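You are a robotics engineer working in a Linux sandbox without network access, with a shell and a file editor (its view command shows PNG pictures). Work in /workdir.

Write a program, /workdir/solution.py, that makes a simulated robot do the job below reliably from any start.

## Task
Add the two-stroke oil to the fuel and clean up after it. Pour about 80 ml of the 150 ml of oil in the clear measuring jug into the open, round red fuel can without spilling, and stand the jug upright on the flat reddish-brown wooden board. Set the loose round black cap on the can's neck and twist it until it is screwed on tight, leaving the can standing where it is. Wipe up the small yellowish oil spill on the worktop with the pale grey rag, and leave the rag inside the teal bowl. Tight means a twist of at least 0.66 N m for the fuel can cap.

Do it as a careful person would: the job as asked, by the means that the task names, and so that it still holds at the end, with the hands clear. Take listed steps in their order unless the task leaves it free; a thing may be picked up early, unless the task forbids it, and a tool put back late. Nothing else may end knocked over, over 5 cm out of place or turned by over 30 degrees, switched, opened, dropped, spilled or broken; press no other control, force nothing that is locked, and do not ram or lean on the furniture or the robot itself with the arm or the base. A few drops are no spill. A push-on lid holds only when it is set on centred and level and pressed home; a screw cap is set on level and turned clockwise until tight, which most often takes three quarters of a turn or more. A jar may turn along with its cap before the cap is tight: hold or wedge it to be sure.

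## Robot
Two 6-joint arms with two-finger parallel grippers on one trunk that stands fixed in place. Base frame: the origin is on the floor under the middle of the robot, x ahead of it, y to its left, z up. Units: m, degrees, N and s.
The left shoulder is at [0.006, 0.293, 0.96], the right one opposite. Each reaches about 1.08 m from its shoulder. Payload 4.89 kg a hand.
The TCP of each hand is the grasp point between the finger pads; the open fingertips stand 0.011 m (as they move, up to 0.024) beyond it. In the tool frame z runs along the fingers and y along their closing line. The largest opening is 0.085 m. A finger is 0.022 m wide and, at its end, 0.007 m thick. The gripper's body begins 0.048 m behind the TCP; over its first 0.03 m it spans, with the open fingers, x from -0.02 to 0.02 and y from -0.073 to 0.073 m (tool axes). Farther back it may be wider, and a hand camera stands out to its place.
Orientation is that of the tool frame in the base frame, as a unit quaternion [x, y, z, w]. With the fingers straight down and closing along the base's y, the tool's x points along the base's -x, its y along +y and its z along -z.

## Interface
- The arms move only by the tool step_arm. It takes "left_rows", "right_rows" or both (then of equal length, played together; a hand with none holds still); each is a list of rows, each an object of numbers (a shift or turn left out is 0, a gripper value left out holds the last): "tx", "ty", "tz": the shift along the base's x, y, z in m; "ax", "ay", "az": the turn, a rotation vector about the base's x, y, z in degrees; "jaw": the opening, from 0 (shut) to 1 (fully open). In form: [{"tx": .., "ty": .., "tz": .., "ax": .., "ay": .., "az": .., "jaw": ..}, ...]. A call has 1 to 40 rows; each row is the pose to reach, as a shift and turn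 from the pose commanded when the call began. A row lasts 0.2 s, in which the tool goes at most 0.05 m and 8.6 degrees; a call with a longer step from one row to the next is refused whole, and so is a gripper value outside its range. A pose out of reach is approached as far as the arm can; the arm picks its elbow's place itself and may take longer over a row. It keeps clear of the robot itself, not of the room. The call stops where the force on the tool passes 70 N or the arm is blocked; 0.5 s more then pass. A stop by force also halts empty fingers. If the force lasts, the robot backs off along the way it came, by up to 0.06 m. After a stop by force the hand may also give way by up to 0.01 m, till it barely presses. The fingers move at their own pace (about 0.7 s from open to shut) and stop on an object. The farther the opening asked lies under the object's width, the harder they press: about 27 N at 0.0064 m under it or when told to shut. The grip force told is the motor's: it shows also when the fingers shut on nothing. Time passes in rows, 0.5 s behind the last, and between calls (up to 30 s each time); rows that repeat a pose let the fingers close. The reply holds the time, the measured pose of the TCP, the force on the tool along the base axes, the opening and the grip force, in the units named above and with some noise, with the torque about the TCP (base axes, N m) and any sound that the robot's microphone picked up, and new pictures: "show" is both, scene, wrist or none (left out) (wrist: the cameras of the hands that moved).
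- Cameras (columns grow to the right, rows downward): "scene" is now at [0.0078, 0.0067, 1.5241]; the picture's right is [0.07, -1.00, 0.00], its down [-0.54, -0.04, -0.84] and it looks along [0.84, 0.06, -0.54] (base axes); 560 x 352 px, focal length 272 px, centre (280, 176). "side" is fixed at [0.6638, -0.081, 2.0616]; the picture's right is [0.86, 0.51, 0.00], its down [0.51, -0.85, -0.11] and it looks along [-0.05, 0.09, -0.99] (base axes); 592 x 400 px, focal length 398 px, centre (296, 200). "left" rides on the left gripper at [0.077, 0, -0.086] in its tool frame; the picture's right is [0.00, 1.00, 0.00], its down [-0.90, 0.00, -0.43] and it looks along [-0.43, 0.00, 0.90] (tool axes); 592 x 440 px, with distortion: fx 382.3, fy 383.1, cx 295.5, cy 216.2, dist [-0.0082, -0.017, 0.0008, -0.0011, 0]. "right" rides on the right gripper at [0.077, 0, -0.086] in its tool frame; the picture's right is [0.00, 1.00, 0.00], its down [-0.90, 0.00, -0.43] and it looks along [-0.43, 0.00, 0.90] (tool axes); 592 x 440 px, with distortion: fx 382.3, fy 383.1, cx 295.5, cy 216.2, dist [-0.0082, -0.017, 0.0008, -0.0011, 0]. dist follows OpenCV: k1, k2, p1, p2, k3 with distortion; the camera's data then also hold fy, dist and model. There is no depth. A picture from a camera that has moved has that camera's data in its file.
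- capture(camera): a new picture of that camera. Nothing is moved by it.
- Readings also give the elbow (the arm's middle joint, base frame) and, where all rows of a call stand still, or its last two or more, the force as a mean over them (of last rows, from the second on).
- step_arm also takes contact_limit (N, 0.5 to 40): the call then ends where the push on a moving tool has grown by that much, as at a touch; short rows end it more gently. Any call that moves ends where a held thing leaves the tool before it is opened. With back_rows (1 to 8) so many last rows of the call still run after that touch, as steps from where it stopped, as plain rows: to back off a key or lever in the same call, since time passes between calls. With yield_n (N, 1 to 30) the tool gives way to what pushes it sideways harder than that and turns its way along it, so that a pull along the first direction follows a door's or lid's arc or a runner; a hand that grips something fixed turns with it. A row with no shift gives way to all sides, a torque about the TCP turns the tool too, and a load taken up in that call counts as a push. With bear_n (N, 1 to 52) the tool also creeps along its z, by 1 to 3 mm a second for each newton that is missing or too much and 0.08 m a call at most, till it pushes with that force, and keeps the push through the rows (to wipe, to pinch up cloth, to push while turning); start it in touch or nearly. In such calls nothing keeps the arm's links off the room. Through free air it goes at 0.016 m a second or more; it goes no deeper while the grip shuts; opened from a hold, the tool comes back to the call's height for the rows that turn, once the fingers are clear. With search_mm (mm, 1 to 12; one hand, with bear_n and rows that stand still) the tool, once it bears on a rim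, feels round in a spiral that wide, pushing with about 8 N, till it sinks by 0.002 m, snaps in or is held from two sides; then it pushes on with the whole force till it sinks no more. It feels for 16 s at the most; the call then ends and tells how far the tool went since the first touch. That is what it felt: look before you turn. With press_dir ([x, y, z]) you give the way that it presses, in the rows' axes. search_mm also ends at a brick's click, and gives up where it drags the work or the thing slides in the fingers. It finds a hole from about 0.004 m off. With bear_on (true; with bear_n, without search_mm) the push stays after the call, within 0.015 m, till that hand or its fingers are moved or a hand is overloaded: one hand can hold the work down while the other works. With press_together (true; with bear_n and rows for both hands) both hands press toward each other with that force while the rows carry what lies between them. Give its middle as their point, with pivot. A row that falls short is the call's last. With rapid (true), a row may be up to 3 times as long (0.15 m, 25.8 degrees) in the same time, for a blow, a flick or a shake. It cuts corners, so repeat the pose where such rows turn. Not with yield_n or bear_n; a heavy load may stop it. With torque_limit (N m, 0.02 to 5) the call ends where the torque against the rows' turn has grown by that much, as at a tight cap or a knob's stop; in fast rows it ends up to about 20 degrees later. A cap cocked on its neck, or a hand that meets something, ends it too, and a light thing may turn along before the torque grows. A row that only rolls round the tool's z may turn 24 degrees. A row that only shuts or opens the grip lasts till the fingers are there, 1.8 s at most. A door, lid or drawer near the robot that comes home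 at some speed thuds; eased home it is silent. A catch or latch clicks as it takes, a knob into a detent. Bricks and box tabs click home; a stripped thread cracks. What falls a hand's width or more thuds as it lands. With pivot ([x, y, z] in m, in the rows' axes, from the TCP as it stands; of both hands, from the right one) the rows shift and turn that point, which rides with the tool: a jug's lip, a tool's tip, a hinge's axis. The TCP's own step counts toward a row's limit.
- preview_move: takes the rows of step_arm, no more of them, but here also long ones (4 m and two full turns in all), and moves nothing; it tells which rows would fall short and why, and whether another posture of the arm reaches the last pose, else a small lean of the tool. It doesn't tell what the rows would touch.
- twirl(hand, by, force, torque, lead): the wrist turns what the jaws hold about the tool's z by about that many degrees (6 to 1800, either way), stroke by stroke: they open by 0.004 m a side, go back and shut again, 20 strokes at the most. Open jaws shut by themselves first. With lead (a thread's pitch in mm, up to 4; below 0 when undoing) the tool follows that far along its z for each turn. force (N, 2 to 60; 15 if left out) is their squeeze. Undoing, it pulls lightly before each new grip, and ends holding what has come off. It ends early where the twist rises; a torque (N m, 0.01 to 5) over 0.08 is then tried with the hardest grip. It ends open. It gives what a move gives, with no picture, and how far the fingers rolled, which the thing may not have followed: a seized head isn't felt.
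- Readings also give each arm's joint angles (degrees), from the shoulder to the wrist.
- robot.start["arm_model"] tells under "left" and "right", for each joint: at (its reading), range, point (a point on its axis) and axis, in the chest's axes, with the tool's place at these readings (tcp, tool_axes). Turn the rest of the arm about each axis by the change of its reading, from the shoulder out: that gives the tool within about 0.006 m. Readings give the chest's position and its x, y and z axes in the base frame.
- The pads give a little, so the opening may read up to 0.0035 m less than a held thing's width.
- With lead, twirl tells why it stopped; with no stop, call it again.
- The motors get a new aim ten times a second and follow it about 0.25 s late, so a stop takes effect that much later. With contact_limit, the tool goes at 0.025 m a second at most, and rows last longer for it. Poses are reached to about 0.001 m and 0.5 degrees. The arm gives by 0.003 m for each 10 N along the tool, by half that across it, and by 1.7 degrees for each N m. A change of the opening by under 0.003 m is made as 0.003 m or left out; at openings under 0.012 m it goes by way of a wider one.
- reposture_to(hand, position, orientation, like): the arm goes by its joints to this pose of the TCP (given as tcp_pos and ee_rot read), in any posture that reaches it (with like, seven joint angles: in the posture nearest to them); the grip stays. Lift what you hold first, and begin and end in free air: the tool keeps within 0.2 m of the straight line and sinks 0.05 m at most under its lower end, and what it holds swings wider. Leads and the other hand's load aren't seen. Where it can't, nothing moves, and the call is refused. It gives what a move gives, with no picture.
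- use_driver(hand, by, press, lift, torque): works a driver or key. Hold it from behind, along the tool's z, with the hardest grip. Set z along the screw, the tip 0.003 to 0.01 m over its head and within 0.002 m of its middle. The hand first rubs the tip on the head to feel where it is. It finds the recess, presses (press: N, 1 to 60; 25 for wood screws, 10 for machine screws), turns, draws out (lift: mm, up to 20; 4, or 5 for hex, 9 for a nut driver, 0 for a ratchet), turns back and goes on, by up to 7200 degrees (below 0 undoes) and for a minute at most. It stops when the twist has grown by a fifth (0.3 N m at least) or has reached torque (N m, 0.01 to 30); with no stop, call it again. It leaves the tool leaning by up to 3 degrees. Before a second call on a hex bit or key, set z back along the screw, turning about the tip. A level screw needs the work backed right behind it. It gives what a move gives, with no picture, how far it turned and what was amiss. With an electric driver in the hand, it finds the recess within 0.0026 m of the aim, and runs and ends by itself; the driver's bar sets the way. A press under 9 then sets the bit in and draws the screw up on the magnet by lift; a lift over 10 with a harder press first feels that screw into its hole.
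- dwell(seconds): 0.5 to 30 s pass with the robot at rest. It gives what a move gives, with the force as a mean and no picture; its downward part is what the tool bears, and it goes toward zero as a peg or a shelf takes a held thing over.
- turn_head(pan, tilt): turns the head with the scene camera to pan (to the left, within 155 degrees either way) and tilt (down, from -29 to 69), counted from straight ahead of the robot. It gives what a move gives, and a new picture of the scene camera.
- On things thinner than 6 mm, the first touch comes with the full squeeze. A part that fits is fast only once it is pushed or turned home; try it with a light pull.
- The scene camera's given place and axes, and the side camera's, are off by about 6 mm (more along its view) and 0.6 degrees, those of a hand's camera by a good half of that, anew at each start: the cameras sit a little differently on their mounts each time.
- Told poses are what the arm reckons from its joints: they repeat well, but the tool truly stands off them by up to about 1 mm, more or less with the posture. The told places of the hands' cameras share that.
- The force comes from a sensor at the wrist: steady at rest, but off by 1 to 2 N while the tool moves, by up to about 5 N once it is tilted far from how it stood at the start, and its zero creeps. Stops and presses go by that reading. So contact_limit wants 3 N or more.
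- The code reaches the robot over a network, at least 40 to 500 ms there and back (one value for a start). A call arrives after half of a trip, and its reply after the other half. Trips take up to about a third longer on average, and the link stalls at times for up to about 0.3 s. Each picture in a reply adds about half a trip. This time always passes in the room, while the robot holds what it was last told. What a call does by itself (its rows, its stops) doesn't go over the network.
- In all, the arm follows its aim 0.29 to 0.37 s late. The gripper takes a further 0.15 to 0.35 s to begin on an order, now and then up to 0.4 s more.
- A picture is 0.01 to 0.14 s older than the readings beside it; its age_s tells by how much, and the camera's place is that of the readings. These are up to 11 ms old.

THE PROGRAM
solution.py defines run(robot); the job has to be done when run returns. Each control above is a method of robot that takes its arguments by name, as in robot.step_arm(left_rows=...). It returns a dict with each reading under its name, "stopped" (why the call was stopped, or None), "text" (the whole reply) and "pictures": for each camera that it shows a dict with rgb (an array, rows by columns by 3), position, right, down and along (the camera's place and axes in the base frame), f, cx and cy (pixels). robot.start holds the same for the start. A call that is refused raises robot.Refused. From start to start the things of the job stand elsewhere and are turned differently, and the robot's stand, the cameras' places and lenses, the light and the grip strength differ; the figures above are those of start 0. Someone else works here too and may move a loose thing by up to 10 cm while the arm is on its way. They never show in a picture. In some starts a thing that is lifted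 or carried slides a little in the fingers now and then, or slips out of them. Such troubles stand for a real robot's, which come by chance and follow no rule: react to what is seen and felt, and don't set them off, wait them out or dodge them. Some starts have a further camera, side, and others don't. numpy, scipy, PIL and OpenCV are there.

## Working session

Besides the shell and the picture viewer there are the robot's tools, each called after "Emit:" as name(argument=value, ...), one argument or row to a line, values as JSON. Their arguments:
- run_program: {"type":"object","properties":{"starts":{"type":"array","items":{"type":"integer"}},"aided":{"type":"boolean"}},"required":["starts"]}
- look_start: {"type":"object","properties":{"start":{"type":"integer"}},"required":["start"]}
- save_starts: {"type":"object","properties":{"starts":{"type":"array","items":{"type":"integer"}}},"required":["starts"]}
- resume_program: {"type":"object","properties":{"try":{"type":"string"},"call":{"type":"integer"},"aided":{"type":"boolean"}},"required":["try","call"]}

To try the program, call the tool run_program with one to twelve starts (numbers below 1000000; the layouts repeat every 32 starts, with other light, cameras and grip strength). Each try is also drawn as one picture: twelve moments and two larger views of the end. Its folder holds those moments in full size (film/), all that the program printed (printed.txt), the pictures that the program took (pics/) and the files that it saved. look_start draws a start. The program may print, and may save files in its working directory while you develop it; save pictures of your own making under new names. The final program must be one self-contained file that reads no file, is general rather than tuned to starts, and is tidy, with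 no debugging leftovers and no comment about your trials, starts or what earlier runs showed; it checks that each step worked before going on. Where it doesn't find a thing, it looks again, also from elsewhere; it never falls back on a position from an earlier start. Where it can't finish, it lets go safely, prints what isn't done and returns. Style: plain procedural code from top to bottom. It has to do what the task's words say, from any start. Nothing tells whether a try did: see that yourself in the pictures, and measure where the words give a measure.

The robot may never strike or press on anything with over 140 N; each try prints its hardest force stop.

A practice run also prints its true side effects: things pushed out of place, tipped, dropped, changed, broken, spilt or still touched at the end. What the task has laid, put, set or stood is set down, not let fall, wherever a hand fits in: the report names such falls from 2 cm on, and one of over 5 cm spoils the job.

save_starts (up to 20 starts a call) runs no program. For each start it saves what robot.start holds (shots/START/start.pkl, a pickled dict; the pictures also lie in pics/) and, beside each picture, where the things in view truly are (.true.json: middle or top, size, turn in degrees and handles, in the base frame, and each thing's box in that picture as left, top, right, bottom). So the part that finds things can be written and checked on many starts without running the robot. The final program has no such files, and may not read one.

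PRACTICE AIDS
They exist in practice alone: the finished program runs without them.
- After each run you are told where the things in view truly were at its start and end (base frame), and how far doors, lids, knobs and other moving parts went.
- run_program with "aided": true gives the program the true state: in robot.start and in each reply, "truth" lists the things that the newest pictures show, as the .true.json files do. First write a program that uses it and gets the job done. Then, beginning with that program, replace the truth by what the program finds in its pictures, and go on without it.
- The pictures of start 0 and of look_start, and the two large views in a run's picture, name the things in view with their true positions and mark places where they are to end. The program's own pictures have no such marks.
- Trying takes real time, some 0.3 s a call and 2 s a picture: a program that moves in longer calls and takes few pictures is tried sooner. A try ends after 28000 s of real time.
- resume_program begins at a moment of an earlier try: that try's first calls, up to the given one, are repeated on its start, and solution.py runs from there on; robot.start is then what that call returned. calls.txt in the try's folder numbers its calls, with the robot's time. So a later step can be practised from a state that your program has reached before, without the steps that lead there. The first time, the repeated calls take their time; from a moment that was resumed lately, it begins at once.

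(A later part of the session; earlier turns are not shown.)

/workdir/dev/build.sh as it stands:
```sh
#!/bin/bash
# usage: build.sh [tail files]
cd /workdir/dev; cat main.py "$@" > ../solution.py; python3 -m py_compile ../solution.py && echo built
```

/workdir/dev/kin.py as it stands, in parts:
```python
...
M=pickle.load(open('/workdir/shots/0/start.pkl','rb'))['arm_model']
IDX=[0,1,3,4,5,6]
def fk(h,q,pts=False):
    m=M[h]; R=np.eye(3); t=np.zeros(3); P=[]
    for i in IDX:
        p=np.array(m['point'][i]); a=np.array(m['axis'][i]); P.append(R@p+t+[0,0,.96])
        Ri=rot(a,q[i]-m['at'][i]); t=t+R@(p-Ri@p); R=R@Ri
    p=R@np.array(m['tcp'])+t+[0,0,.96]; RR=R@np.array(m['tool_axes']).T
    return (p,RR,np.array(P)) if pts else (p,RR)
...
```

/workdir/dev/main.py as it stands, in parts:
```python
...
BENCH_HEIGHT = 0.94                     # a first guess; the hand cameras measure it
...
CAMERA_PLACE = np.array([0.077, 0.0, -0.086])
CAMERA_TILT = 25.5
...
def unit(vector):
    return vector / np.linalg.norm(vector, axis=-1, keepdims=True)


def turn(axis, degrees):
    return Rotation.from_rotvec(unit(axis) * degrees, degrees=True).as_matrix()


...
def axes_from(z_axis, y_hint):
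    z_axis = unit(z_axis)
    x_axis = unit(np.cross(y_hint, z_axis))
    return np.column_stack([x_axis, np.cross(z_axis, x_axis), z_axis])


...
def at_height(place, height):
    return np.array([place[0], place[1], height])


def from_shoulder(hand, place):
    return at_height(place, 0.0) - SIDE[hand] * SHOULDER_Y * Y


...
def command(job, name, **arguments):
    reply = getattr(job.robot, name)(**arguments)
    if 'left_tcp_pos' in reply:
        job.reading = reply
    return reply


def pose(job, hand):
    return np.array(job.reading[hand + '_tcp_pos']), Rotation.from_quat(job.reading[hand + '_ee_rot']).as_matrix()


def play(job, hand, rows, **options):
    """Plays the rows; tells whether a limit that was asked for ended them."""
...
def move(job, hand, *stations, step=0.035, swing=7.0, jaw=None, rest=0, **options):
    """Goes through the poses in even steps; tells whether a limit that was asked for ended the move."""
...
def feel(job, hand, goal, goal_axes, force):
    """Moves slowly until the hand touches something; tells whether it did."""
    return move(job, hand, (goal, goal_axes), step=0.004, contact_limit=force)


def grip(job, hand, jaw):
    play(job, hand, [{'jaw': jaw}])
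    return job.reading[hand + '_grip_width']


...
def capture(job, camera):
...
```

Emit:
run_program(
  starts=[5,9,2],
  aided=true,
)

```text
start 5: the program ran to its end; ended at 367 s after 152 calls; force stops 0; side effects: none; picture: runs/018_start5/film.png
truly, at the start (base frame, m): measuring jug middle [0.54, 0.055, 1.012], turned -90.0 degrees; fuel can middle [0.57, -0.15, 1.04], turned -90.0 degrees; cedar plaque middle [0.77, -0.21, 0.949], turned -90.0 degrees; shop rag middle [0.747, 0.353, 0.944], its own corners [[0.68, 0.423, 0.941], [0.678, 0.416, 0.942], [0.679, 0.412, 0.944], [0.688, 0.417, 0.946]], 29% lying open; water pan top [0.8, 0.09, 0.944], turned -90.0 degrees
truly, at the end (base frame, m): measuring jug middle [0.768, -0.221, 1.031], turned -75.0 degrees; fuel can middle [0.571, -0.149, 1.04], turned -91.0 degrees; cedar plaque middle [0.77, -0.21, 0.949], turned -90.0 degrees; shop rag middle [0.813, 0.1, 0.963], its own corners [[0.84, 0.172, 0.945], [0.759, 0.106, 0.951], [0.747, 0.139, 0.945], [0.753, 0.143, 0.952]], 22% lying open; water pan top [0.8, 0.09, 0.944], turned -90.0 degrees; water pan middle [0.8, 0.09, 0.968], turned -90.0 degrees; wax tin middle [0.97, -0.1, 0.956], turned -90.0 degrees; rafter square middle [1.065, 0.151, 0.946], turned -85.0 degrees; fuel can cap middle [0.571, -0.149, 1.151], turned 100.0 degrees; drill chuck wheel middle [0.87, 0.446, 1.138], turned to -0.0 degrees (shut 0.0, open 360.0); hex bolt middle [1.028, 0.332, 0.949], turned -50.0 degrees; wax applicator middle [0.97, -0.23, 0.968], turned -90.0 degrees; pack release latch middle [0.87, 0.477, 1.004], turned to -0.0 degrees (shut 0.0, open 25.0); webbing tape roll middle [1.195, -0.02, 1.309], turned -90.0 degrees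; packing tape roll middle [1.188, 0.13, 1.369], turned -90.0 degrees
truly, parts that move: drill chuck wheel turns from 0 (shut) to 360 (open) degrees: -0 at the start, -0 to -0 on the way, -0 at the end; drill trigger slides from 0 (shut) to 8 (open) mm: -0 at the start, -0 to -0 on the way, -0 at the end; pack release latch turns from 0 (shut) to 25 (open) degrees: -0 at the start, -0 to -0 on the way, -0 at the end
Poured 76 ml of 150 ml.
Tightened the cap to 0.93 N m.
All done.

start 9: the program ran to its end; ended at 485 s after 203 calls; force stops 0; side effects: none; picture: runs/018_start9/film.png
truly, at the start (base frame, m): measuring jug middle [0.54, 0.055, 1.012], turned -90.0 degrees; fuel can middle [0.57, -0.15, 1.04], turned -90.0 degrees; cedar plaque middle [0.77, -0.21, 0.949], turned -90.0 degrees; shop rag middle [0.747, 0.353, 0.944], its own corners [[0.68, 0.423, 0.941], [0.679, 0.416, 0.942], [0.679, 0.412, 0.944], [0.688, 0.417, 0.946]], 29% lying open; water pan top [0.8, 0.09, 0.944], turned -90.0 degrees
truly, at the end (base frame, m): measuring jug middle [0.766, -0.222, 1.031], turned -75.0 degrees; fuel can middle [0.57, -0.151, 1.04], turned -92.0 degrees; cedar plaque middle [0.77, -0.21, 0.949], turned -90.0 degrees; shop rag middle [0.813, 0.091, 0.961], its own corners [[0.864, 0.164, 0.945], [0.756, 0.119, 0.945], [0.763, 0.141, 0.947], [0.762, 0.144, 0.947]], 23% lying open; water pan top [0.8, 0.09, 0.944], turned -90.0 degrees; water pan middle [0.8, 0.09, 0.968], turned -90.0 degrees; wax tin middle [0.97, -0.1, 0.956], turned -90.0 degrees; rafter square middle [1.065, 0.151, 0.946], turned -85.0 degrees; fuel can cap middle [0.57, -0.151, 1.151], turned 108.0 degrees; drill chuck wheel middle [0.87, 0.446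, 1.138], turned to -0.0 degrees (shut 0.0, open 360.0); hex bolt middle [1.028, 0.332, 0.949], turned -50.0 degrees; wax applicator middle [0.97, -0.23, 0.968], turned -90.0 degrees; pack release latch middle [0.87, 0.477, 1.004], turned to -0.0 degrees (shut 0.0, open 25.0); webbing tape roll middle [1.195, -0.02, 1.309], turned -90.0 degrees; packing tape roll middle [1.188, 0.13, 1.369], turned -90.0 degrees
truly, parts that move: drill chuck wheel turns from 0 (shut) to 360 (open) degrees: -0 at the start, -0 to -0 on the way, -0 at the end; drill trigger slides from 0 (shut) to 8 (open) mm: -0 at the start, -0 to -0 on the way, -0 at the end; pack release latch turns from 0 (shut) to 25 (open) degrees: -0 at the start, -0 to -0 on the way, -0 at the end
Poured 75 ml of 150 ml.
Tightened the cap to 0.96 N m.
All done.

start 2: the program ran to its end; ended at 379 s after 180 calls; force stops 0; side effects: none; picture: runs/018_start2/film.png
truly, at the start (base frame, m): measuring jug middle [0.54, 0.005, 1.012], turned -90.0 degrees; fuel can middle [0.57, -0.2, 1.04], turned -90.0 degrees; cedar plaque middle [0.77, -0.26, 0.949], turned -90.0 degrees; shop rag middle [0.747, 0.303, 0.944], its own corners [[0.68, 0.373, 0.941], [0.679, 0.366, 0.942], [0.679, 0.362, 0.944], [0.688, 0.367, 0.946]], 29% lying open; water pan top [0.8, 0.04, 0.944], turned -90.0 degrees
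truly, at the end (base frame, m): measuring jug middle [0.763, -0.271, 1.031], turned -76.0 degrees; fuel can middle [0.569, -0.201, 1.04], turned -90.0 degrees; cedar plaque middle [0.77, -0.26, 0.949], turned -90.0 degrees; shop rag middle [0.819, 0.046, 0.958], its own corners [[0.87, 0.098, 0.945], [0.778, 0.061, 0.947], [0.751, 0.096, 0.945], [0.774, 0.108, 0.945]], 26% lying open; water pan top [0.8, 0.04, 0.944], turned -90.0 degrees; water pan middle [0.8, 0.04, 0.968], turned -90.0 degrees; wax tin middle [0.97, -0.15, 0.956], turned -90.0 degrees; rafter square middle [1.065, 0.101, 0.946], turned -85.0 degrees; fuel can cap middle [0.569, -0.201, 1.151], turned 168.0 degrees; drill chuck wheel middle [0.87, 0.396, 1.138], turned to -0.0 degrees (shut 0.0, open 360.0); hex bolt middle [1.028, 0.282, 0.949], turned -50.0 degrees; pack release latch middle [0.87, 0.427, 1.004], turned to -0.0 degrees (shut 0.0, open 25.0); wax applicator middle [0.97, -0.28, 0.968], turned -90.0 degrees; drill driver middle [0.87, 0.485, 1.077], turned -90.0 degrees; webbing tape roll middle [1.195, -0.07, 1.309], turned -90.0 degrees
truly, parts that move: drill chuck wheel turns from 0 (shut) to 360 (open) degrees: -0 at the start, -0 to -0 on the way, -0 at the end; drill trigger slides from 0 (shut) to 8 (open) mm: -0 at the start, -0 to -0 on the way, -0 at the end; pack release latch turns from 0 (shut) to 25 (open) degrees: -0 at the start, -0 to -0 on the way, -0 at the end
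Poured 76 ml of 151 ml.
Tightened the cap to 0.96 N m.
All done.
```

```bash
cd /workdir/runs; cut -c1-175 018_start9/log.txt | sed -n '9,200p' | grep -v "twist" | sed 's/stop stopped in row/stop/; s/the force on the tool changed by as much as was asked/F/'; grep twist 018_start9/log.txt
```

```text
  53.8 fit jug v12 [0.5403 0.0735 0.945  1.5645 0.0021 0.0034 0.0259] met [0.96 1.  ] ([0.54, 0.055, 1.012], -90.0, 0)
  56.4 fit jug v13 [0.5407 0.0735 0.9448 1.565  0.0015 0.0039 0.026 ] met [0.98 1.  ] ([0.54, 0.055, 1.012], -90.0, 0)
  74.3 fit jug v18 [0.5404 0.0697 0.9397 1.5681 0.     0.     0.026 ] met [0.93 1.  ] ([0.54, 0.055, 1.012], -90.0, 0)
  74.3 calibrate left [-0.0014 -0.003   0.005  -0.0011 -0.0034  0.0011] bench 0.9397
  87.3 fit jug v19 [ 0.5404  0.0697  0.9399  1.5696 -0.0002 -0.0003  0.026 ] met [0.94 1.  ] ([0.54, 0.055, 1.012], -90.0, 0)
  91.2 fit jug v20 [ 0.5404  0.0697  0.9398  1.5694 -0.0001 -0.0004  0.026 ] met [0.8 1. ] ([0.54, 0.055, 1.012], -90.0, 0)
  93.5 grip right 0.0100 F 25.3
  95.1 take_jug ok
  98.2 fit jug v21 [ 0.5404  0.0686  0.9695  1.5718  0.0029 -0.0045  0.0259] met [0.83 1.  ] ([0.54, 0.054, 1.042], -90.0, 0)
  98.2 gauge 150.5 ml, pitch 25.1
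 109.2 can_in_place True v22
 135.4 tip_jug 76.72
 145.5 fit jug v23 [ 0.537   0.0692  0.9684  1.6096 -0.0027 -0.0214  0.0163] met [0.82 1.  ] ([0.536, 0.055, 1.041], -88.0, 1)
 149.3 fit jug v24 [0.5398 0.0704 0.9697 1.5642 0.001  0.0048 0.0164] met [0.86 1.  ] ([0.54, 0.056, 1.042], -90.0, 0)
 149.3 gauge 75.3 ml, pitch 25.8
 149.3 pour_oil ok
 156.4 sight left board v26 [ 0.7554 -0.0982  0.9397] -> (array([ 0.762 , -0.209 ,  0.9397]), np.float64(-0.62))
 173.2   stop 19 (right hand): the force on the tool changed by as much as [('right', array([ 0.7804, -0.3032,  1.0589]))]
 182.6 set_jug_down ok
 190.3 fit jug v27 [ 0.7618 -0.2077  0.9583  1.8283  0.0034 -0.0005  0.0158] met [0.98 1.  ] ([0.766, -0.222, 1.031], -75.0, 0)
 190.3 stand_jug ok
 201.5 fit can v28 [ 0.5706 -0.1504  0.9401] met [1. 1.] ([0.57, -0.15, 1.04], -90.0, 0)
 215.4 grip left 0.0668 F 24.2
 215.4 hold_can ok
 219.3 fit can v29 [ 0.57   -0.1505  0.9398] met [0.68 1.  ] ([0.57, -0.15, 1.04], -90.0, 0)
 223.1 sight right cap v30 [ 0.546  -0.326   0.9397] -> (array([ 0.5518, -0.3304,  0.9397]), np.float64(-0.94))
 226.4 fit cap v31 [ 0.5498 -0.3299  0.938   0.0008] met [1.] ([0.55, -0.33, 0.95], -90.0, 0)
 226.4 fit cap v31 [ 0.5498 -0.3299  0.9393  0.2256] met [0.92] ([0.55, -0.33, 0.95], -90.0, 0)
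 237.9 grip right 0.0655 F 25.2
 245.8   stop 15 (right hand): the force on the tool changed by as much as [('right', array([ 0.5698, -0.1505,  1.1654]))]
 248.9 seat_cap ok
 254.6 fit cap v32 [ 0.5698 -0.1508  1.1414 -0.0049] met [0.86] ([0.57, -0.151, 1.152], -90.0, 0)
 254.6 fit cap v32 [ 0.5698 -0.1508  1.1431  0.0212] met [0.62] ([0.57, -0.151, 1.152], -90.0, 0)
 254.6 put_cap_on ok
 256.7 fit cap v33 [ 0.5698 -0.1508  1.1413 -0.0061] met [0.85] ([0.57, -0.151, 1.152], -90.0, 0)
 256.7 fit cap v33 [ 0.5698 -0.1508  1.1422  0.0231] met [0.59] ([0.57, -0.151, 1.152], -90.0, 0)
 267.8 grip right 0.0655 F 24.8
 283.2   stop 13 (right hand): the torque grew by the amount asked; the co [('right', array([ 0.5694, -0.1505,  1.1622]))]
 310.0 fit cap v34 [ 0.5702 -0.1503  1.1401 -0.0447] met [0.89] ([0.57, -0.151, 1.151], 148.0, 0)
 310.0 fit cap v34 [ 0.5702 -0.1503  1.1402  0.4741] met [0.87] ([0.57, -0.151, 1.151], 148.0, 0)
 321.0 grip right 0.0655 F 24.8
 322.2   stop 2 (right hand): the torque grew by the amount asked; the com [('right', array([ 0.5704, -0.1504,  1.1635]))]
 352.3 fit cap v35 [ 0.5701 -0.1505  1.1399  0.1206] met [0.88] ([0.57, -0.151, 1.151], 127.0, 0)
 352.3 fit cap v35 [ 0.5701 -0.1505  1.1399  0.122 ] met [0.88] ([0.57, -0.151, 1.151], 127.0, 0)
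 362.5 grip right 0.0655 F 25.2
 363.7   stop 3 (right hand): the torque grew by the amount asked; the com [('right', array([ 0.5703, -0.1508,  1.1654]))]
 393.1 fit cap v36 [ 0.5699 -0.1505  1.1398 -0.204 ] met [0.84] ([0.57, -0.151, 1.151], 108.0, 0)
 393.1 fit cap v36 [ 0.5699 -0.1505  1.1398  0.3159] met [0.86] ([0.57, -0.151, 1.151], 108.0, 0)
 401.5 tighten_cap ok
 406.4 sight left spill v37 [0.5431 0.3595 0.9397] -> (array([0.5495, 0.3702, 0.9397]), np.float64(-0.91))
 409.6 sight left rag v38 [0.737  0.3385 0.9397] -> (array([0.748 , 0.349 , 0.9397]), np.float64(-0.84))
 417.1   stop 15 (left hand): the force on the tool changed by as much as  [('left', array([0.75  , 0.3477, 0.9615]))]
 426.1 take_rag 0.0067
 434.3   stop 5 (left hand): the force on the tool changed by as much as w [('left', array([0.5492, 0.3721, 0.9846]))]
 451.6 oil_left None v39
 451.6 wipe_spill ok
 456.7 sight right bowl v40 [0.7955 0.0871 0.9397] -> (array([0.807 , 0.092 , 0.9397]), np.float64(-0.81))
 465.7   text left hand out of reach, approached as far as the arm can: row 17 (row 17: joint 3 at its end (1 is at the shoulder); short by 0.024 m and 0.0 degrees)
 473.4   stop 9 (left hand): the force on the tool changed by as much as w [('left', array([0.807 , 0.0916, 0.9905]))]
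 477.6   text left hand out of reach, approached as far as the arm can: row 8 (row 8: joint 3 at its end (1 is at the shoulder); short by 0.005 m and 0.0 degrees)
 480.1   text left hand out of reach, approached as far as the arm can: row 1 (row 1: joint 3 at its end (1 is at the shoulder); short by 0.025 m and 0.0 degrees)
 480.1 sight left bowl v41 [0.807  0.092  0.9397] -> (array([0.8234, 0.0888, 0.9397]), np.float64(-0.28))
 481.6   text left hand out of reach, approached as far as the arm can: row 1 (row 1: joint 3 at its end (1 is at the shoulder); short by 0.024 m and 0.0 degrees)
 481.6 sight left rag v42 [0.807  0.092  0.9397] -> (array([0.8177, 0.0915, 0.9397]), np.float64(0.19))
 481.6 stow_rag ok
 483.1   text left hand out of reach, approached as far as the arm can: row 1 (row 1: joint 3 at its end (1 is at the shoulder); short by 0.031 m and 0.0 degrees)
 273.0 twist 0.06 (left 0.12) z 1.1628 yaw 79.7 w 0.0655
 278.3 twist 0.05 (left -0.03) z 1.1624 yaw 40.0 w 0.0655
 283.2 twist -0.19 (left 0.09) z 1.1622 yaw 17.0 w 0.0655
 284.7 twist 0.20 (left 0.06) z 1.1622 yaw 16.2 w 0.0655
 286.2 twist 0.14 (left 0.05) z 1.1622 yaw 14.5 w 0.0655
 287.7 twist 0.11 (left 0.05) z 1.1622 yaw 13.0 w 0.0655
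 289.1 twist 0.10 (left 0.08) z 1.1621 yaw 11.6 w 0.0655
 290.6 twist -0.04 (left 0.31) z 1.1621 yaw 10.0 w 0.0655
 292.1 twist 0.21 (left -0.44) z 1.1621 yaw 8.6 w 0.0655
 293.5 twist 0.20 (left 0.11) z 1.1621 yaw 7.3 w 0.0655
 295.0 twist 0.39 (left -0.16) z 1.1621 yaw 6.2 w 0.0655
 296.4 twist 0.07 (left 0.21) z 1.1620 yaw 4.1 w 0.0655
 297.9 twist 0.13 (left -0.15) z 1.1620 yaw 2.7 w 0.0655
 299.3 twist 0.13 (left -0.09) z 1.1620 yaw 1.3 w 0.0655
 300.7 twist 0.18 (left 0.00) z 1.1620 yaw -0.2 w 0.0655
 302.2 twist 0.26 (left -0.18) z 1.1620 yaw -1.8 w 0.0655
 303.6 twist 0.39 (left -0.18) z 1.1620 yaw -2.9 w 0.0655
 322.2 twist -0.29 (left 0.20) z 1.1635 yaw 116.4 w 0.0655
 323.6 twist 0.19 (left 0.11) z 1.1635 yaw 116.2 w 0.0655
 325.1 twist 0.28 (left -0.13) z 1.1634 yaw 114.7 w 0.0655
 326.5 twist 0.29 (left -0.04) z 1.1634 yaw 113.3 w 0.0655
 327.9 twist 0.31 (left -0.18) z 1.1634 yaw 111.8 w 0.0655
 329.4 twist 0.33 (left -0.17) z 1.1634 yaw 110.4 w 0.0655
 330.9 twist 0.35 (left -0.20) z 1.1634 yaw 109.0 w 0.0655
 332.3 twist 0.36 (left -0.17) z 1.1634 yaw 107.4 w 0.0655
 333.8 twist 0.38 (left -0.17) z 1.1633 yaw 106.0 w 0.0655
 335.3 twist 0.23 (left -0.05) z 1.1633 yaw 104.3 w 0.0655
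 336.7 twist 0.18 (left -0.14) z 1.1633 yaw 102.6 w 0.0655
 338.2 twist 0.19 (left 0.06) z 1.1633 yaw 101.0 w 0.0655
 339.7 twist 0.17 (left -0.19) z 1.1632 yaw 99.7 w 0.0655
 341.2 twist 0.19 (left -0.17) z 1.1632 yaw 98.0 w 0.0655
 342.6 twist 0.19 (left -0.18) z 1.1632 yaw 96.6 w 0.0655
 363.7 twist -0.22 (left 0.32) z 1.1654 yaw 96.2 w 0.0655
 365.2 twist 0.22 (left 0.14) z 1.1653 yaw 95.3 w 0.0655
 366.7 twist 0.25 (left 0.10) z 1.1653 yaw 94.0 w 0.0655
 368.2 twist 0.27 (left 0.13) z 1.1653 yaw 92.4 w 0.0655
 369.7 twist 0.33 (left 0.05) z 1.1653 yaw 91.0 w 0.0655
 371.1 twist 0.40 (left -0.04) z 1.1653 yaw 89.7 w 0.0655
 372.5 twist 0.47 (left -0.09) z 1.1653 yaw 88.5 w 0.0655
 374.0 twist 0.59 (left -0.24) z 1.1653 yaw 86.9 w 0.0655
 375.4 twist 0.75 (left -0.38) z 1.1652 yaw 85.8 w 0.0655
 376.9 twist 0.57 (left -0.41) z 1.1652 yaw 84.0 w 0.0655
 378.3 twist 0.63 (left -0.40) z 1.1652 yaw 82.5 w 0.0655
 379.8 twist 0.72 (left -0.41) z 1.1652 yaw 81.4 w 0.0655
 381.3 twist 0.80 (left -0.50) z 1.1652 yaw 79.8 w 0.0655
 382.8 twist 0.87 (left -0.53) z 1.1652 yaw 78.7 w 0.0655
 384.2 twist 0.95 (left -0.65) z 1.1652 yaw 77.2 w 0.0655
```

View /workdir/runs/018_start9/film.png

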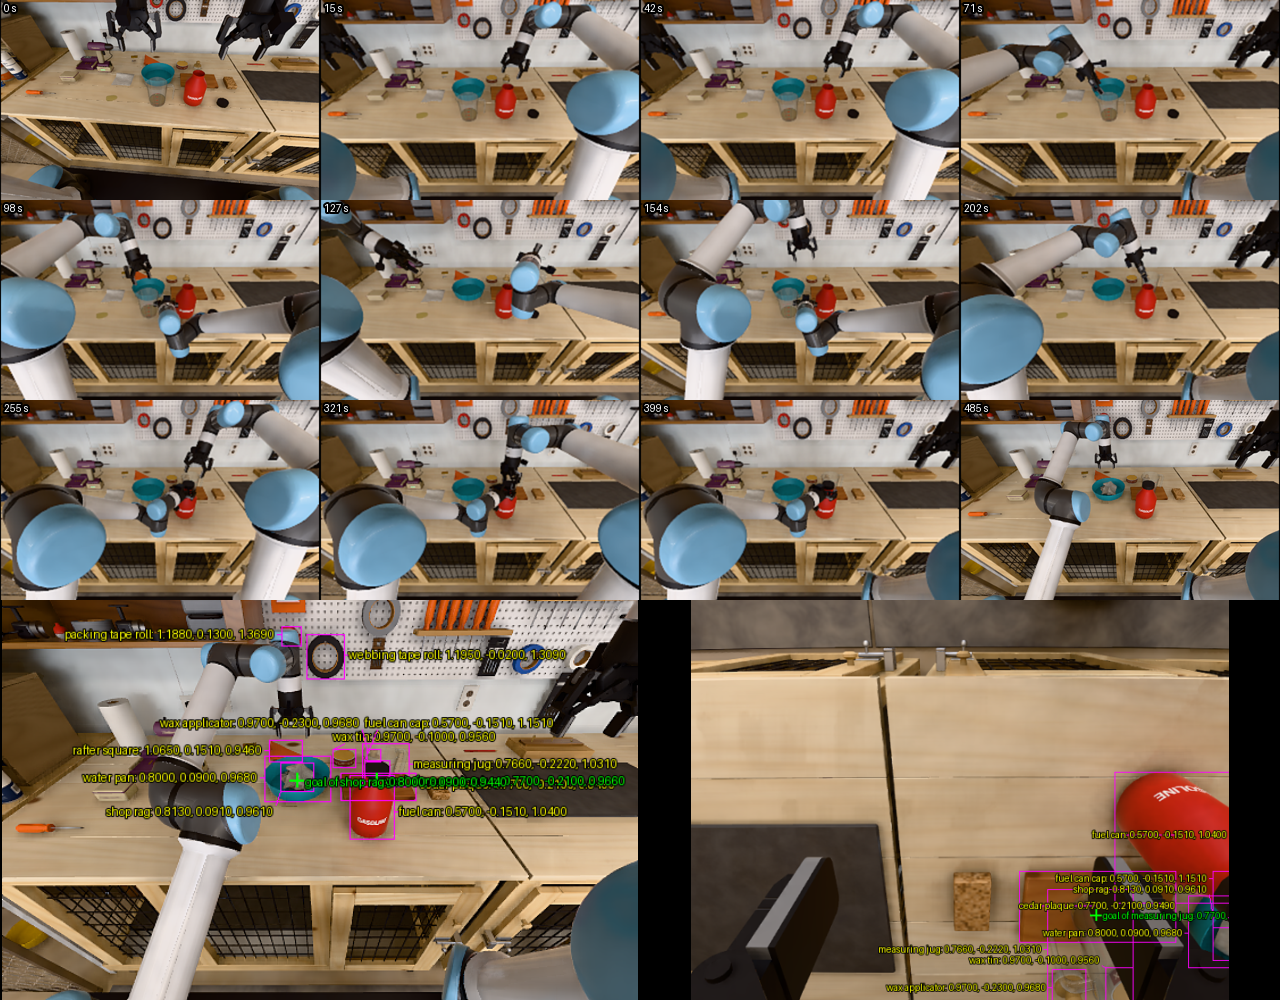

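```bash
cd /workdir/dev; grep -n " 310\.\| 215\.\| 201\.5" ../runs/018_start9/calls.txt; cat > exp_tail.py <<'E'

def run(robot):
    job = SimpleNamespace(robot=robot, reading=robot.start, bench=BENCH_HEIGHT, mount={}, place={}, load={})
    print(pose(job,'left'), job.reading['left_force'])
    c = np.array([0.57,-0.15,1.135])
    for i,(e,h) in enumerate([(c+[-0.10,-0.13,0.005],52),(c+[-0.02,-0.17,0.005],83)]):
        z=unit(c-e); axes=axes_from(z,np.cross(z,Z)*-1*-1)
        if axes[2,0]<0: axes=axes_from(z,-axes[:,1])
        axes=axes@turn(Y,CAMERA_TILT)
        p,R=pose(job,'right')
        goal=e-axes@CAMERA_PLACE
        move(job,'right',(at_height(goal,1.35),axes),(goal,axes),rest=1)
        v=capture(job,'right'); cv2.imwrite(f'side{i}.png',v['rgb'].astype(np.uint8)[:,:,::-1])
E
./build.sh exp_tail.py; cat kin.py | head -40
```

```text
80:80 201.5 s step_arm
84:84 215.4 s step_arm
124:124 310.0 s step_arm
125:125 310.2 s capture
built
from base import *
import pickle
def model(start): return start['arm_model']
M=pickle.load(open('/workdir/shots/0/start.pkl','rb'))['arm_model']
IDX=[0,1,3,4,5,6]
def fk(h,q,pts=False):
    m=M[h]; R=np.eye(3); t=np.zeros(3); P=[]
    for i in IDX:
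        p=np.array(m['point'][i]); a=np.array(m['axis'][i]); P.append(R@p+t+[0,0,.96])
        Ri=rot(a,q[i]-m['at'][i]); t=t+R@(p-Ri@p); R=R@Ri
    p=R@np.array(m['tcp'])+t+[0,0,.96]; RR=R@np.array(m['tool_axes']).T
    return (p,RR,np.array(P)) if pts else (p,RR)
def ik(h,p,R,q):
    q=np.array(q,float)
    for it in range(60):
        p0,R0=fk(h,q); e=np.r_[p-p0,0.3*Rot.from_matrix(R@R0.T).as_rotvec()]
        if np.linalg.norm(e)<1e-4: return q,True
        J=[]
        for i in IDX:
            d=q.copy(); d[i]+=0.01; p1,R1=fk(h,d); J.append(np.r_[p1-p0,0.3*Rot.from_matrix(R1@R0.T).as_rotvec()]/0.01)
        J=np.array(J).T; dq=np.linalg.solve(J.T@J+1e-8*np.eye(6),J.T@e); q[IDX]+=dq*min(1,10/np.abs(dq).max())
    return q,False
def path(h,poses,q=None,n=15,show=True):
    q=np.array(M[h]['at']) if q is None else q
    for name,p,R in poses:
        p0,R0=fk(h,q); w=Rot.from_matrix(R@R0.T).as_rotvec(); okk=True; mx=0
        for s in np.linspace(0,1,n+1)[1:]:
            q1,ok=ik(h,p0+(np.array(p)-p0)*s,Rot.from_rotvec(w*s).as_matrix()@R0,q); okk&=ok; mx=max(mx,np.abs(q1-q).max()); q=q1
        rg=np.array(M[h]['range']); lim=((q<rg[:,0]-1e-6)|(q>rg[:,1]+1e-6))
        P=fk(h,q,True)[2]
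        if show: print(f'{name:10s}',q[IDX].round(0),'' if okk else 'FAIL','LIM%s'%np.where(lim[IDX])[0] if lim.any() else '','maxstep %.0f'%mx,'w1',P[3].round(2),'w2',P[4].round(2),'w3',P[5].round(2))
    return q
```

```bash
cd /workdir/dev; sed -i 's/if axes\[2,0\]<0/if axes[2,0]>0/; s/c+\[-0.10,-0.13,0.005\]/c+[-0.115,-0.15,0.005]/; s/c+\[-0.02,-0.17,0.005\]/c+[0.03,-0.185,0.005]/' exp_tail.py; ./build.sh exp_tail.py
```

```text
built
```

Emit:
resume_program(
  try="018_start9",
  call=125,
)

```text
start 9: the program ran to its end; ended at 321 s after 4 calls; force stops 0; side effects: fuel can is still touched; fuel can/cap is still touched; picture: runs/019_start9/film.png
truly, at the start (base frame, m): measuring jug middle [0.54, 0.055, 1.012], turned -90.0 degrees; fuel can middle [0.57, -0.15, 1.04], turned -90.0 degrees; cedar plaque middle [0.77, -0.21, 0.949], turned -90.0 degrees; shop rag middle [0.747, 0.353, 0.944], its own corners [[0.68, 0.423, 0.941], [0.679, 0.416, 0.942], [0.679, 0.412, 0.944], [0.688, 0.417, 0.946]], 29% lying open; water pan top [0.8, 0.09, 0.944], turned -90.0 degrees
truly, at the end (base frame, m): measuring jug middle [0.766, -0.222, 1.031], turned -75.0 degrees; fuel can middle [0.57, -0.151, 1.04], turned -91.0 degrees; cedar plaque middle [0.77, -0.21, 0.949], turned -90.0 degrees; shop rag middle [0.747, 0.353, 0.944], its own corners [[0.68, 0.423, 0.941], [0.679, 0.416, 0.942], [0.679, 0.412, 0.944], [0.688, 0.417, 0.946]], 29% lying open; water pan top [0.8, 0.09, 0.944], turned -90.0 degrees; fuel can cap middle [0.57, -0.151, 1.151], turned 148.0 degrees; sanding block middle [0.75, -0.43, 0.955], turned 0.0 degrees; water pan middle [0.8, 0.09, 0.968], turned -90.0 degrees; wax tin middle [0.97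, -0.1, 0.956], turned -90.0 degrees; wax applicator middle [0.97, -0.23, 0.968], turned -90.0 degrees
truly, parts that move: drill chuck wheel turns from 0 (shut) to 360 (open) degrees: -0 at the start, -0 to -0 on the way, -0 at the end; drill trigger slides from 0 (shut) to 8 (open) mm: -0 at the start, -0 to -0 on the way, -0 at the end
(array([ 0.5701, -0.1499,  1.1292]), array([[-0.12246734,  0.61806717,  0.77652735],
       [ 0.09462144,  0.78612418, -0.61078275],
       [-0.98795169, -0.0013248 , -0.15475694]])) [0.5, 0.6, -0.4]
```

```bash
cd /workdir/runs/019_start9; python3 - <<'E'
import cv2,numpy as np
ims=[cv2.imread(f'side{i}.png')[::-1,::-1] for i in (0,1)]
ims=[cv2.resize((255*(i/255.)**.6).astype(np.uint8),None,fx=1.4,fy=1.4) for i in ims]
cv2.imwrite('/workdir/dev/m.png',np.hstack(ims))
E
```

```text
(no output)
```

View /workdir/dev/m.png

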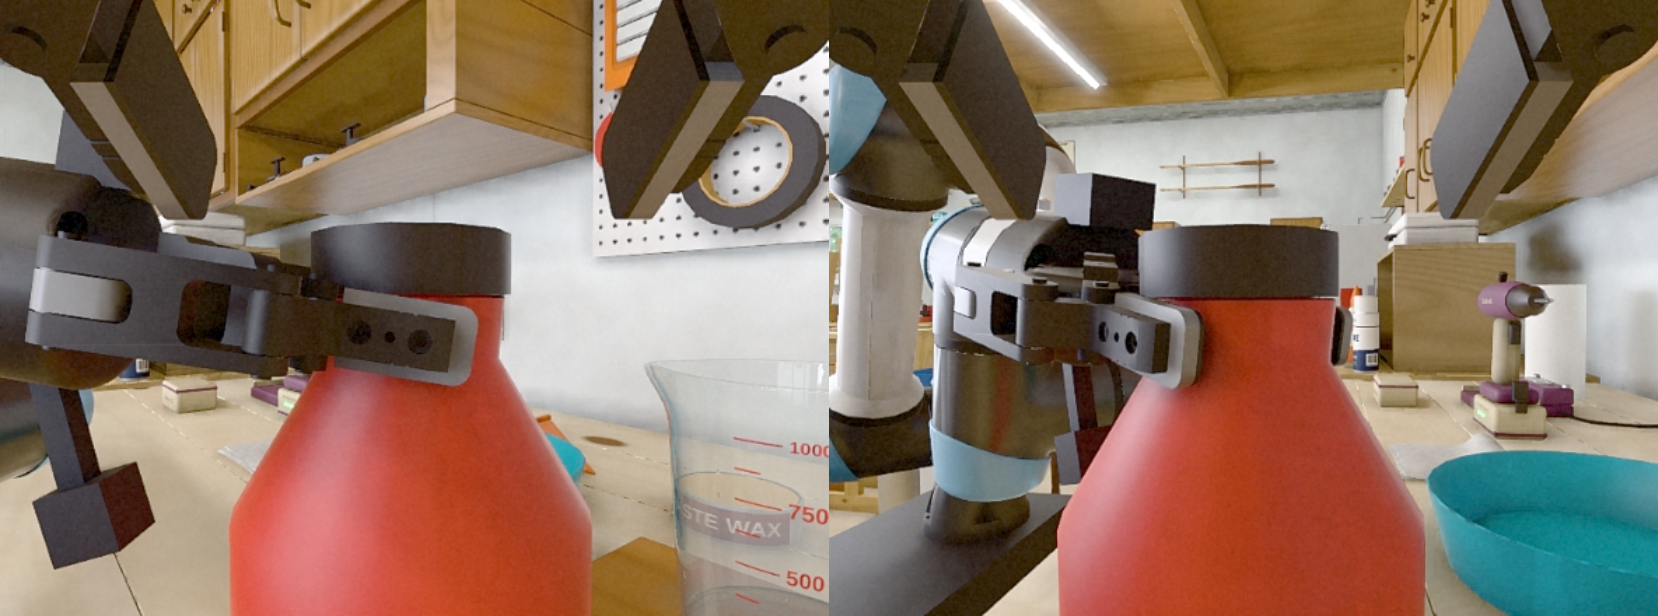

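```bash
cd /workdir/dev; cat > exp_tail.py <<'E'

np.set_printoptions(precision=4, suppress=True, linewidth=170)
def run(robot):
    job = SimpleNamespace(robot=robot, reading=robot.start, bench=0.94, mount={}, place={}, load={})
    def show(t):
        r=job.reading; print('  %-10s z %.4f w %.4f g %.0f F'%(t,pose(job,'left')[0][2]-.94,r['left_grip_width'],r['left_grasp_force']),r['left_force'],r['left_ft_torque'])
    first=True
    for pitch,h in ((10,.184),(0,.184),(0,.177),(0,.172),(4,.175)):
        neck=np.array([0.57,-0.15,.94+h]); forward = unit(from_shoulder('left', neck))
        tool = axes_from(forward - np.tan(np.radians(pitch)) * Z, np.cross(Z, forward))
        if first: move(job, 'left', (neck - 0.12 * forward + 0.12 * Z, tool)); first=False
        move(job,'left', (neck - 0.08 * tool[:, 2], tool), jaw=1.0)
        print(pitch,h,feel(job, 'left', neck, tool, 6)); show('at')
        grip(job,'left',0.0); show('gripped'); command(job,'dwell',seconds=5); show('5s'); command(job,'dwell',seconds=30); show('35s')
        play(job,'right',[{'tz':.002}]*2,bear_n=1); show('right bear')
        grip(job,'left',1.0); show('open')
E
./build.sh exp_tail.py
```

```text
built
```

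Emit:
resume_program(
  try="018_start9",
  call=81,
)

```text
start 9: the program ran to its end; ended at 449 s after 36 calls; force stops 0; side effects: none; picture: runs/020_start9/film.png
truly, at the start (base frame, m): measuring jug middle [0.54, 0.055, 1.012], turned -90.0 degrees; fuel can middle [0.57, -0.15, 1.04], turned -90.0 degrees; cedar plaque middle [0.77, -0.21, 0.949], turned -90.0 degrees; shop rag middle [0.747, 0.353, 0.944], its own corners [[0.68, 0.423, 0.941], [0.679, 0.416, 0.942], [0.679, 0.412, 0.944], [0.688, 0.417, 0.946]], 29% lying open; water pan top [0.8, 0.09, 0.944], turned -90.0 degrees
truly, at the end (base frame, m): measuring jug middle [0.766, -0.222, 1.031], turned -75.0 degrees; fuel can middle [0.573, -0.153, 1.04], turned -89.0 degrees; cedar plaque middle [0.77, -0.21, 0.949], turned -90.0 degrees; shop rag middle [0.747, 0.353, 0.944], its own corners [[0.68, 0.423, 0.941], [0.679, 0.416, 0.942], [0.679, 0.412, 0.944], [0.688, 0.417, 0.946]], 29% lying open; water pan top [0.8, 0.09, 0.944], turned -90.0 degrees; fuel can cap middle [0.55, -0.33, 0.95], turned -90.0 degrees; sanding block middle [0.75, -0.43, 0.955], turned 0.0 degrees; water pan middle [0.8, 0.09, 0.968], turned -90.0 degrees; wax tin middle [0.97, -0.1, 0.956], turned -90.0 degrees; wax applicator middle [0.97, -0.23, 0.968], turned -90.0 degrees
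truly, parts that move: drill chuck wheel turns from 0 (shut) to 360 (open) degrees: -0 at the start, -0 to -0 on the way, -0 at the end; drill trigger slides from 0 (shut) to 8 (open) mm: -0 at the start, -0 to -0 on the way, -0 at the end
10 0.184 False
  at         z 0.1846 w 0.0852 g 0 F [-1.1, 0.1, 0.1] [0.06, -0.02, 0.08]
  gripped    z 0.1866 w 0.0655 g 23 F [0.2, -0.3, 5.3] [-0.06, -0.14, 0.03]
  5s         z 0.1866 w 0.0655 g 24 F [-0.1, -0.4, 5.3] [-0.07, -0.15, 0.08]
  35s        z 0.1866 w 0.0655 g 24 F [-0.3, 0.0, 5.5] [-0.04, -0.13, 0.02]
  right bear z 0.1866 w 0.0655 g 24 F [-0.2, -0.2, 5.4] [-0.04, -0.15, 0.01]
  open       z 0.1879 w 0.0848 g 0 F [-0.1, -0.3, 0.2] [0.1, 0.0, 0.03]
0 0.184 False
  at         z 0.1839 w 0.0848 g 0 F [-0.9, 0.4, 0.0] [0.07, -0.02, 0.03]
  gripped    z 0.1846 w 0.0660 g 25 F [-0.1, -0.8, 3.0] [0.06, -0.02, 0.06]
  5s         z 0.1849 w 0.0655 g 23 F [-0.1, -0.6, 3.5] [0.08, -0.06, -0.06]
  35s        z 0.1856 w 0.0643 g 21 F [-0.1, -0.6, 5.2] [0.12, -0.08, -0.01]
  right bear z 0.1857 w 0.0643 g 21 F [-0.4, -0.6, 4.9] [0.13, -0.15, -0.04]
  open       z 0.1856 w 0.0852 g 0 F [-0.4, -0.6, 0.1] [0.09, -0.01, 0.11]
0 0.177 False
  at         z 0.1766 w 0.0852 g 0 F [-0.7, -0.6, 0.4] [0.11, 0.02, 0.12]
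  gripped    z 0.1778 w 0.0740 g 25 F [-0.6, 0.3, 3.0] [0.07, 0.02, 0.27]
  5s         z 0.1780 w 0.0736 g 24 F [-0.5, 0.1, 3.5] [0.06, -0.03, -0.01]
  35s        z 0.1787 w 0.0727 g 22 F [-0.8, -0.2, 5.1] [0.0, 0.04, 0.3]
  right bear z 0.1788 w 0.0727 g 21 F [-0.7, 0.0, 5.1] [0.02, 0.03, 0.26]
  open       z 0.1788 w 0.0852 g 0 F [-1.1, 0.0, -0.2] [0.07, -0.04, 0.1]
0 0.172 False
  at         z 0.1726 w 0.0852 g 0 F [-1.2, -0.1, 0.6] [0.13, 0.04, 0.11]
  gripped    z 0.1736 w 0.0788 g 25 F [-3.1, -0.6, 3.3] [0.14, 0.03, 0.12]
  5s         z 0.1736 w 0.0788 g 24 F [-2.9, -0.4, 3.0] [0.07, -0.01, 0.09]
  35s        z 0.1736 w 0.0788 g 25 F [-2.3, -0.1, 3.5] [0.14, 0.03, 0.04]
  right bear z 0.1737 w 0.0788 g 24 F [-2.2, -0.5, 3.3] [0.06, -0.01, 0.12]
  open       z 0.1725 w 0.0852 g 0 F [-1.0, 0.1, 0.1] [0.09, -0.04, 0.08]
4 0.175 False
  at         z 0.1749 w 0.0852 g 0 F [-0.3, -0.3, 0.0] [0.08, -0.03, 0.06]
  gripped    z 0.1770 w 0.0760 g 24 F [-0.7, 1.9, 3.2] [0.06, -0.09, 0.04]
  5s         z 0.1771 w 0.0756 g 24 F [-0.5, 2.0, 3.8] [0.1, -0.11, 0.02]
  35s        z 0.1777 w 0.0748 g 22 F [0.0, 0.1, 5.2] [0.06, -0.17, -0.15]
  right bear z 0.1777 w 0.0748 g 22 F [-1.0, -0.3, 5.5] [0.1, -0.12, 0.13]
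  open       z 0.1774 w 0.0848 g 0 F [-0.9, -0.1, -0.3] [0.06, -0.08, 0.09]
```

```bash
cd /workdir/dev; python3 - <<'E'
from kin import *
np.set_printoptions(precision=3,suppress=True,linewidth=170)
for h in ('left','right'):
    m=M[h]; print(h,np.array(m['at']),np.array(m['range']).ravel()); 
    p,R,P=fk(h,np.array(m['at']),True); print(p,R[:,2]); print(P); print(np.array(m['axis'])[IDX])
E
grep -h "text" ../runs/018_start{5,2}/log.txt | cut -c1-180; grep -h "gauge\|tip_jug\|take_rag\|oil_left\|stow\|grip left" ../runs/018_start{5,2}/log.txt | cut -c1-120
```

```text
left [22.9  -6.8   0.   64.22 57.45 90.03 23.3 ] [-170.  170.  -95.  112.    0.    0.    2.  164.  -66.  273. -170.  170. -175.  175.]
[0.358 0.149 1.351] [ 0.001  0.    -1.   ]
[[0.06  0.42  0.96 ]
 [0.006 0.293 0.96 ]
 [0.011 0.433 1.382]
 [0.315 0.305 1.593]
 [0.266 0.188 1.593]
 [0.358 0.149 1.493]]
[[ 0.     0.    -1.   ]
 [ 0.389  0.921  0.   ]
 [ 0.389  0.921  0.   ]
 [-0.389 -0.921  0.   ]
 [ 0.921 -0.389  0.   ]
 [-0.001 -0.     1.   ]]
right [ 19.29 -10.74   0.    67.41  56.69  90.01  19.34] [-170.  170.  -95.  112.    0.    0.    2.  164.  -66.  273. -170.  170. -175.  175.]
[ 0.345 -0.178  1.351] [ 0. -0. -1.]
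[[ 0.06  -0.42   0.96 ]
 [ 0.014 -0.29   0.96 ]
 [-0.017 -0.44   1.378]
 [ 0.292 -0.331  1.593]
 [ 0.25  -0.211  1.593]
 [ 0.345 -0.178  1.493]]
[[ 0.     0.     1.   ]
 [-0.33   0.944  0.   ]
 [-0.33   0.944  0.   ]
 [ 0.33  -0.944  0.   ]
 [-0.944 -0.33  -0.   ]
 [ 0.    -0.    -1.   ]]
 350.0   text left hand out of reach, approached as far as the arm can: row 17 (row 17: joint 3 at its end (1 is at the shoulder); short by 0.023 m and 0.0 degrees)
 361.2   text left hand out of reach, approached as far as the arm can: row 8 (row 8: joint 3 at its end (1 is at the shoulder); short by 0.007 m and 0.0 degrees)
 363.4   text left hand out of reach, approached as far as the arm can: row 1 (row 1: joint 3 at its end (1 is at the shoulder); short by 0.025 m and 0.0 degrees)
 364.5   text left hand out of reach, approached as far as the arm can: row 1 (row 1: joint 3 at its end (1 is at the shoulder); short by 0.024 m and 0.0 degrees)
 365.5   text left hand out of reach, approached as far as the arm can: row 1 (row 1: joint 3 at its end (1 is at the shoulder); short by 0.031 m and 0.0 degrees)
 347.2   text left hand out of reach, approached as far as the arm can: row 17 (row 17: joint 3 at its end (1 is at the shoulder); short by 0.022 m and 0.0 degrees)
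 358.7   text left hand out of reach, approached as far as the arm can: row 7 (row 7: joint 3 at its end (1 is at the shoulder); short by 0.01 m and 0.0 degrees)
 360.9   text left hand out of reach, approached as far as the arm can: row 1 (row 1: joint 3 at its end (1 is at the shoulder); short by 0.025 m and 0.0 degrees)
 361.9   text left hand out of reach, approached as far as the arm can: row 1 (row 1: joint 3 at its end (1 is at the shoulder); short by 0.031 m and 0.0 degrees)
 364.2   text left hand out of reach, approached as far as the arm can: row 1 (row 1: joint 3 at its end (1 is at the shoulder); short by 0.03 m and 0.0 degrees)
 365.2   text left hand out of reach, approached as far as the arm can: row 1 (row 1: joint 3 at its end (1 is at the shoulder); short by 0.03 m and 0.0 degrees)
 367.7   text left hand out of reach, approached as far as the arm can: row 1 (row 1: joint 3 at its end (1 is at the shoulder); short by 0.028 m and 0.0 degrees)
 368.8   text left hand out of reach, approached as far as the arm can: row 1 (row 1: joint 3 at its end (1 is at the shoulder); short by 0.027 m and 0.0 degrees)
 369.8   text left hand out of reach, approached as far as the arm can: row 1 (row 1: joint 3 at its end (1 is at the shoulder); short by 0.026 m and 0.0 degrees)
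 372.3   text left hand out of reach, approached as far as the arm can: row 1 (row 1: joint 3 at its end (1 is at the shoulder); short by 0.026 m and 0.0 degrees)
 373.3   text left hand out of reach, approached as far as the arm can: row 1 (row 1: joint 3 at its end (1 is at the shoulder); short by 0.025 m and 0.0 degrees)
 374.4   text left hand out of reach, approached as far as the arm can: row 1 (row 1: joint 3 at its end (1 is at the shoulder); short by 0.024 m and 0.0 degrees)
 376.9   text left hand out of reach, approached as far as the arm can: row 1 (row 1: joint 3 at its end (1 is at the shoulder); short by 0.031 m and 0.0 degrees)
 378.1   text left hand out of reach, approached as far as the arm can: row 1 (row 1: joint 3 at its end (1 is at the shoulder); short by 0.03 m and 0.0 degrees)
  85.1 gauge 150.2 ml, pitch 25.0
 120.8 tip_jug 76.73
 130.6 gauge 73.8 ml, pitch 25.0
 193.7 grip left 0.0675 F 24.7
 311.9 take_rag 0.0073
 336.7 oil_left None v35
 364.5 stow_rag ok
  83.5 gauge 150.7 ml, pitch 25.0
 119.0 tip_jug 76.70
 128.8 gauge 75.1 ml, pitch 25.4
 190.8 grip left 0.0636 F 36.0
 309.2 take_rag 0.0062
 334.2 oil_left None v35
 376.9 stow_rag ok
```

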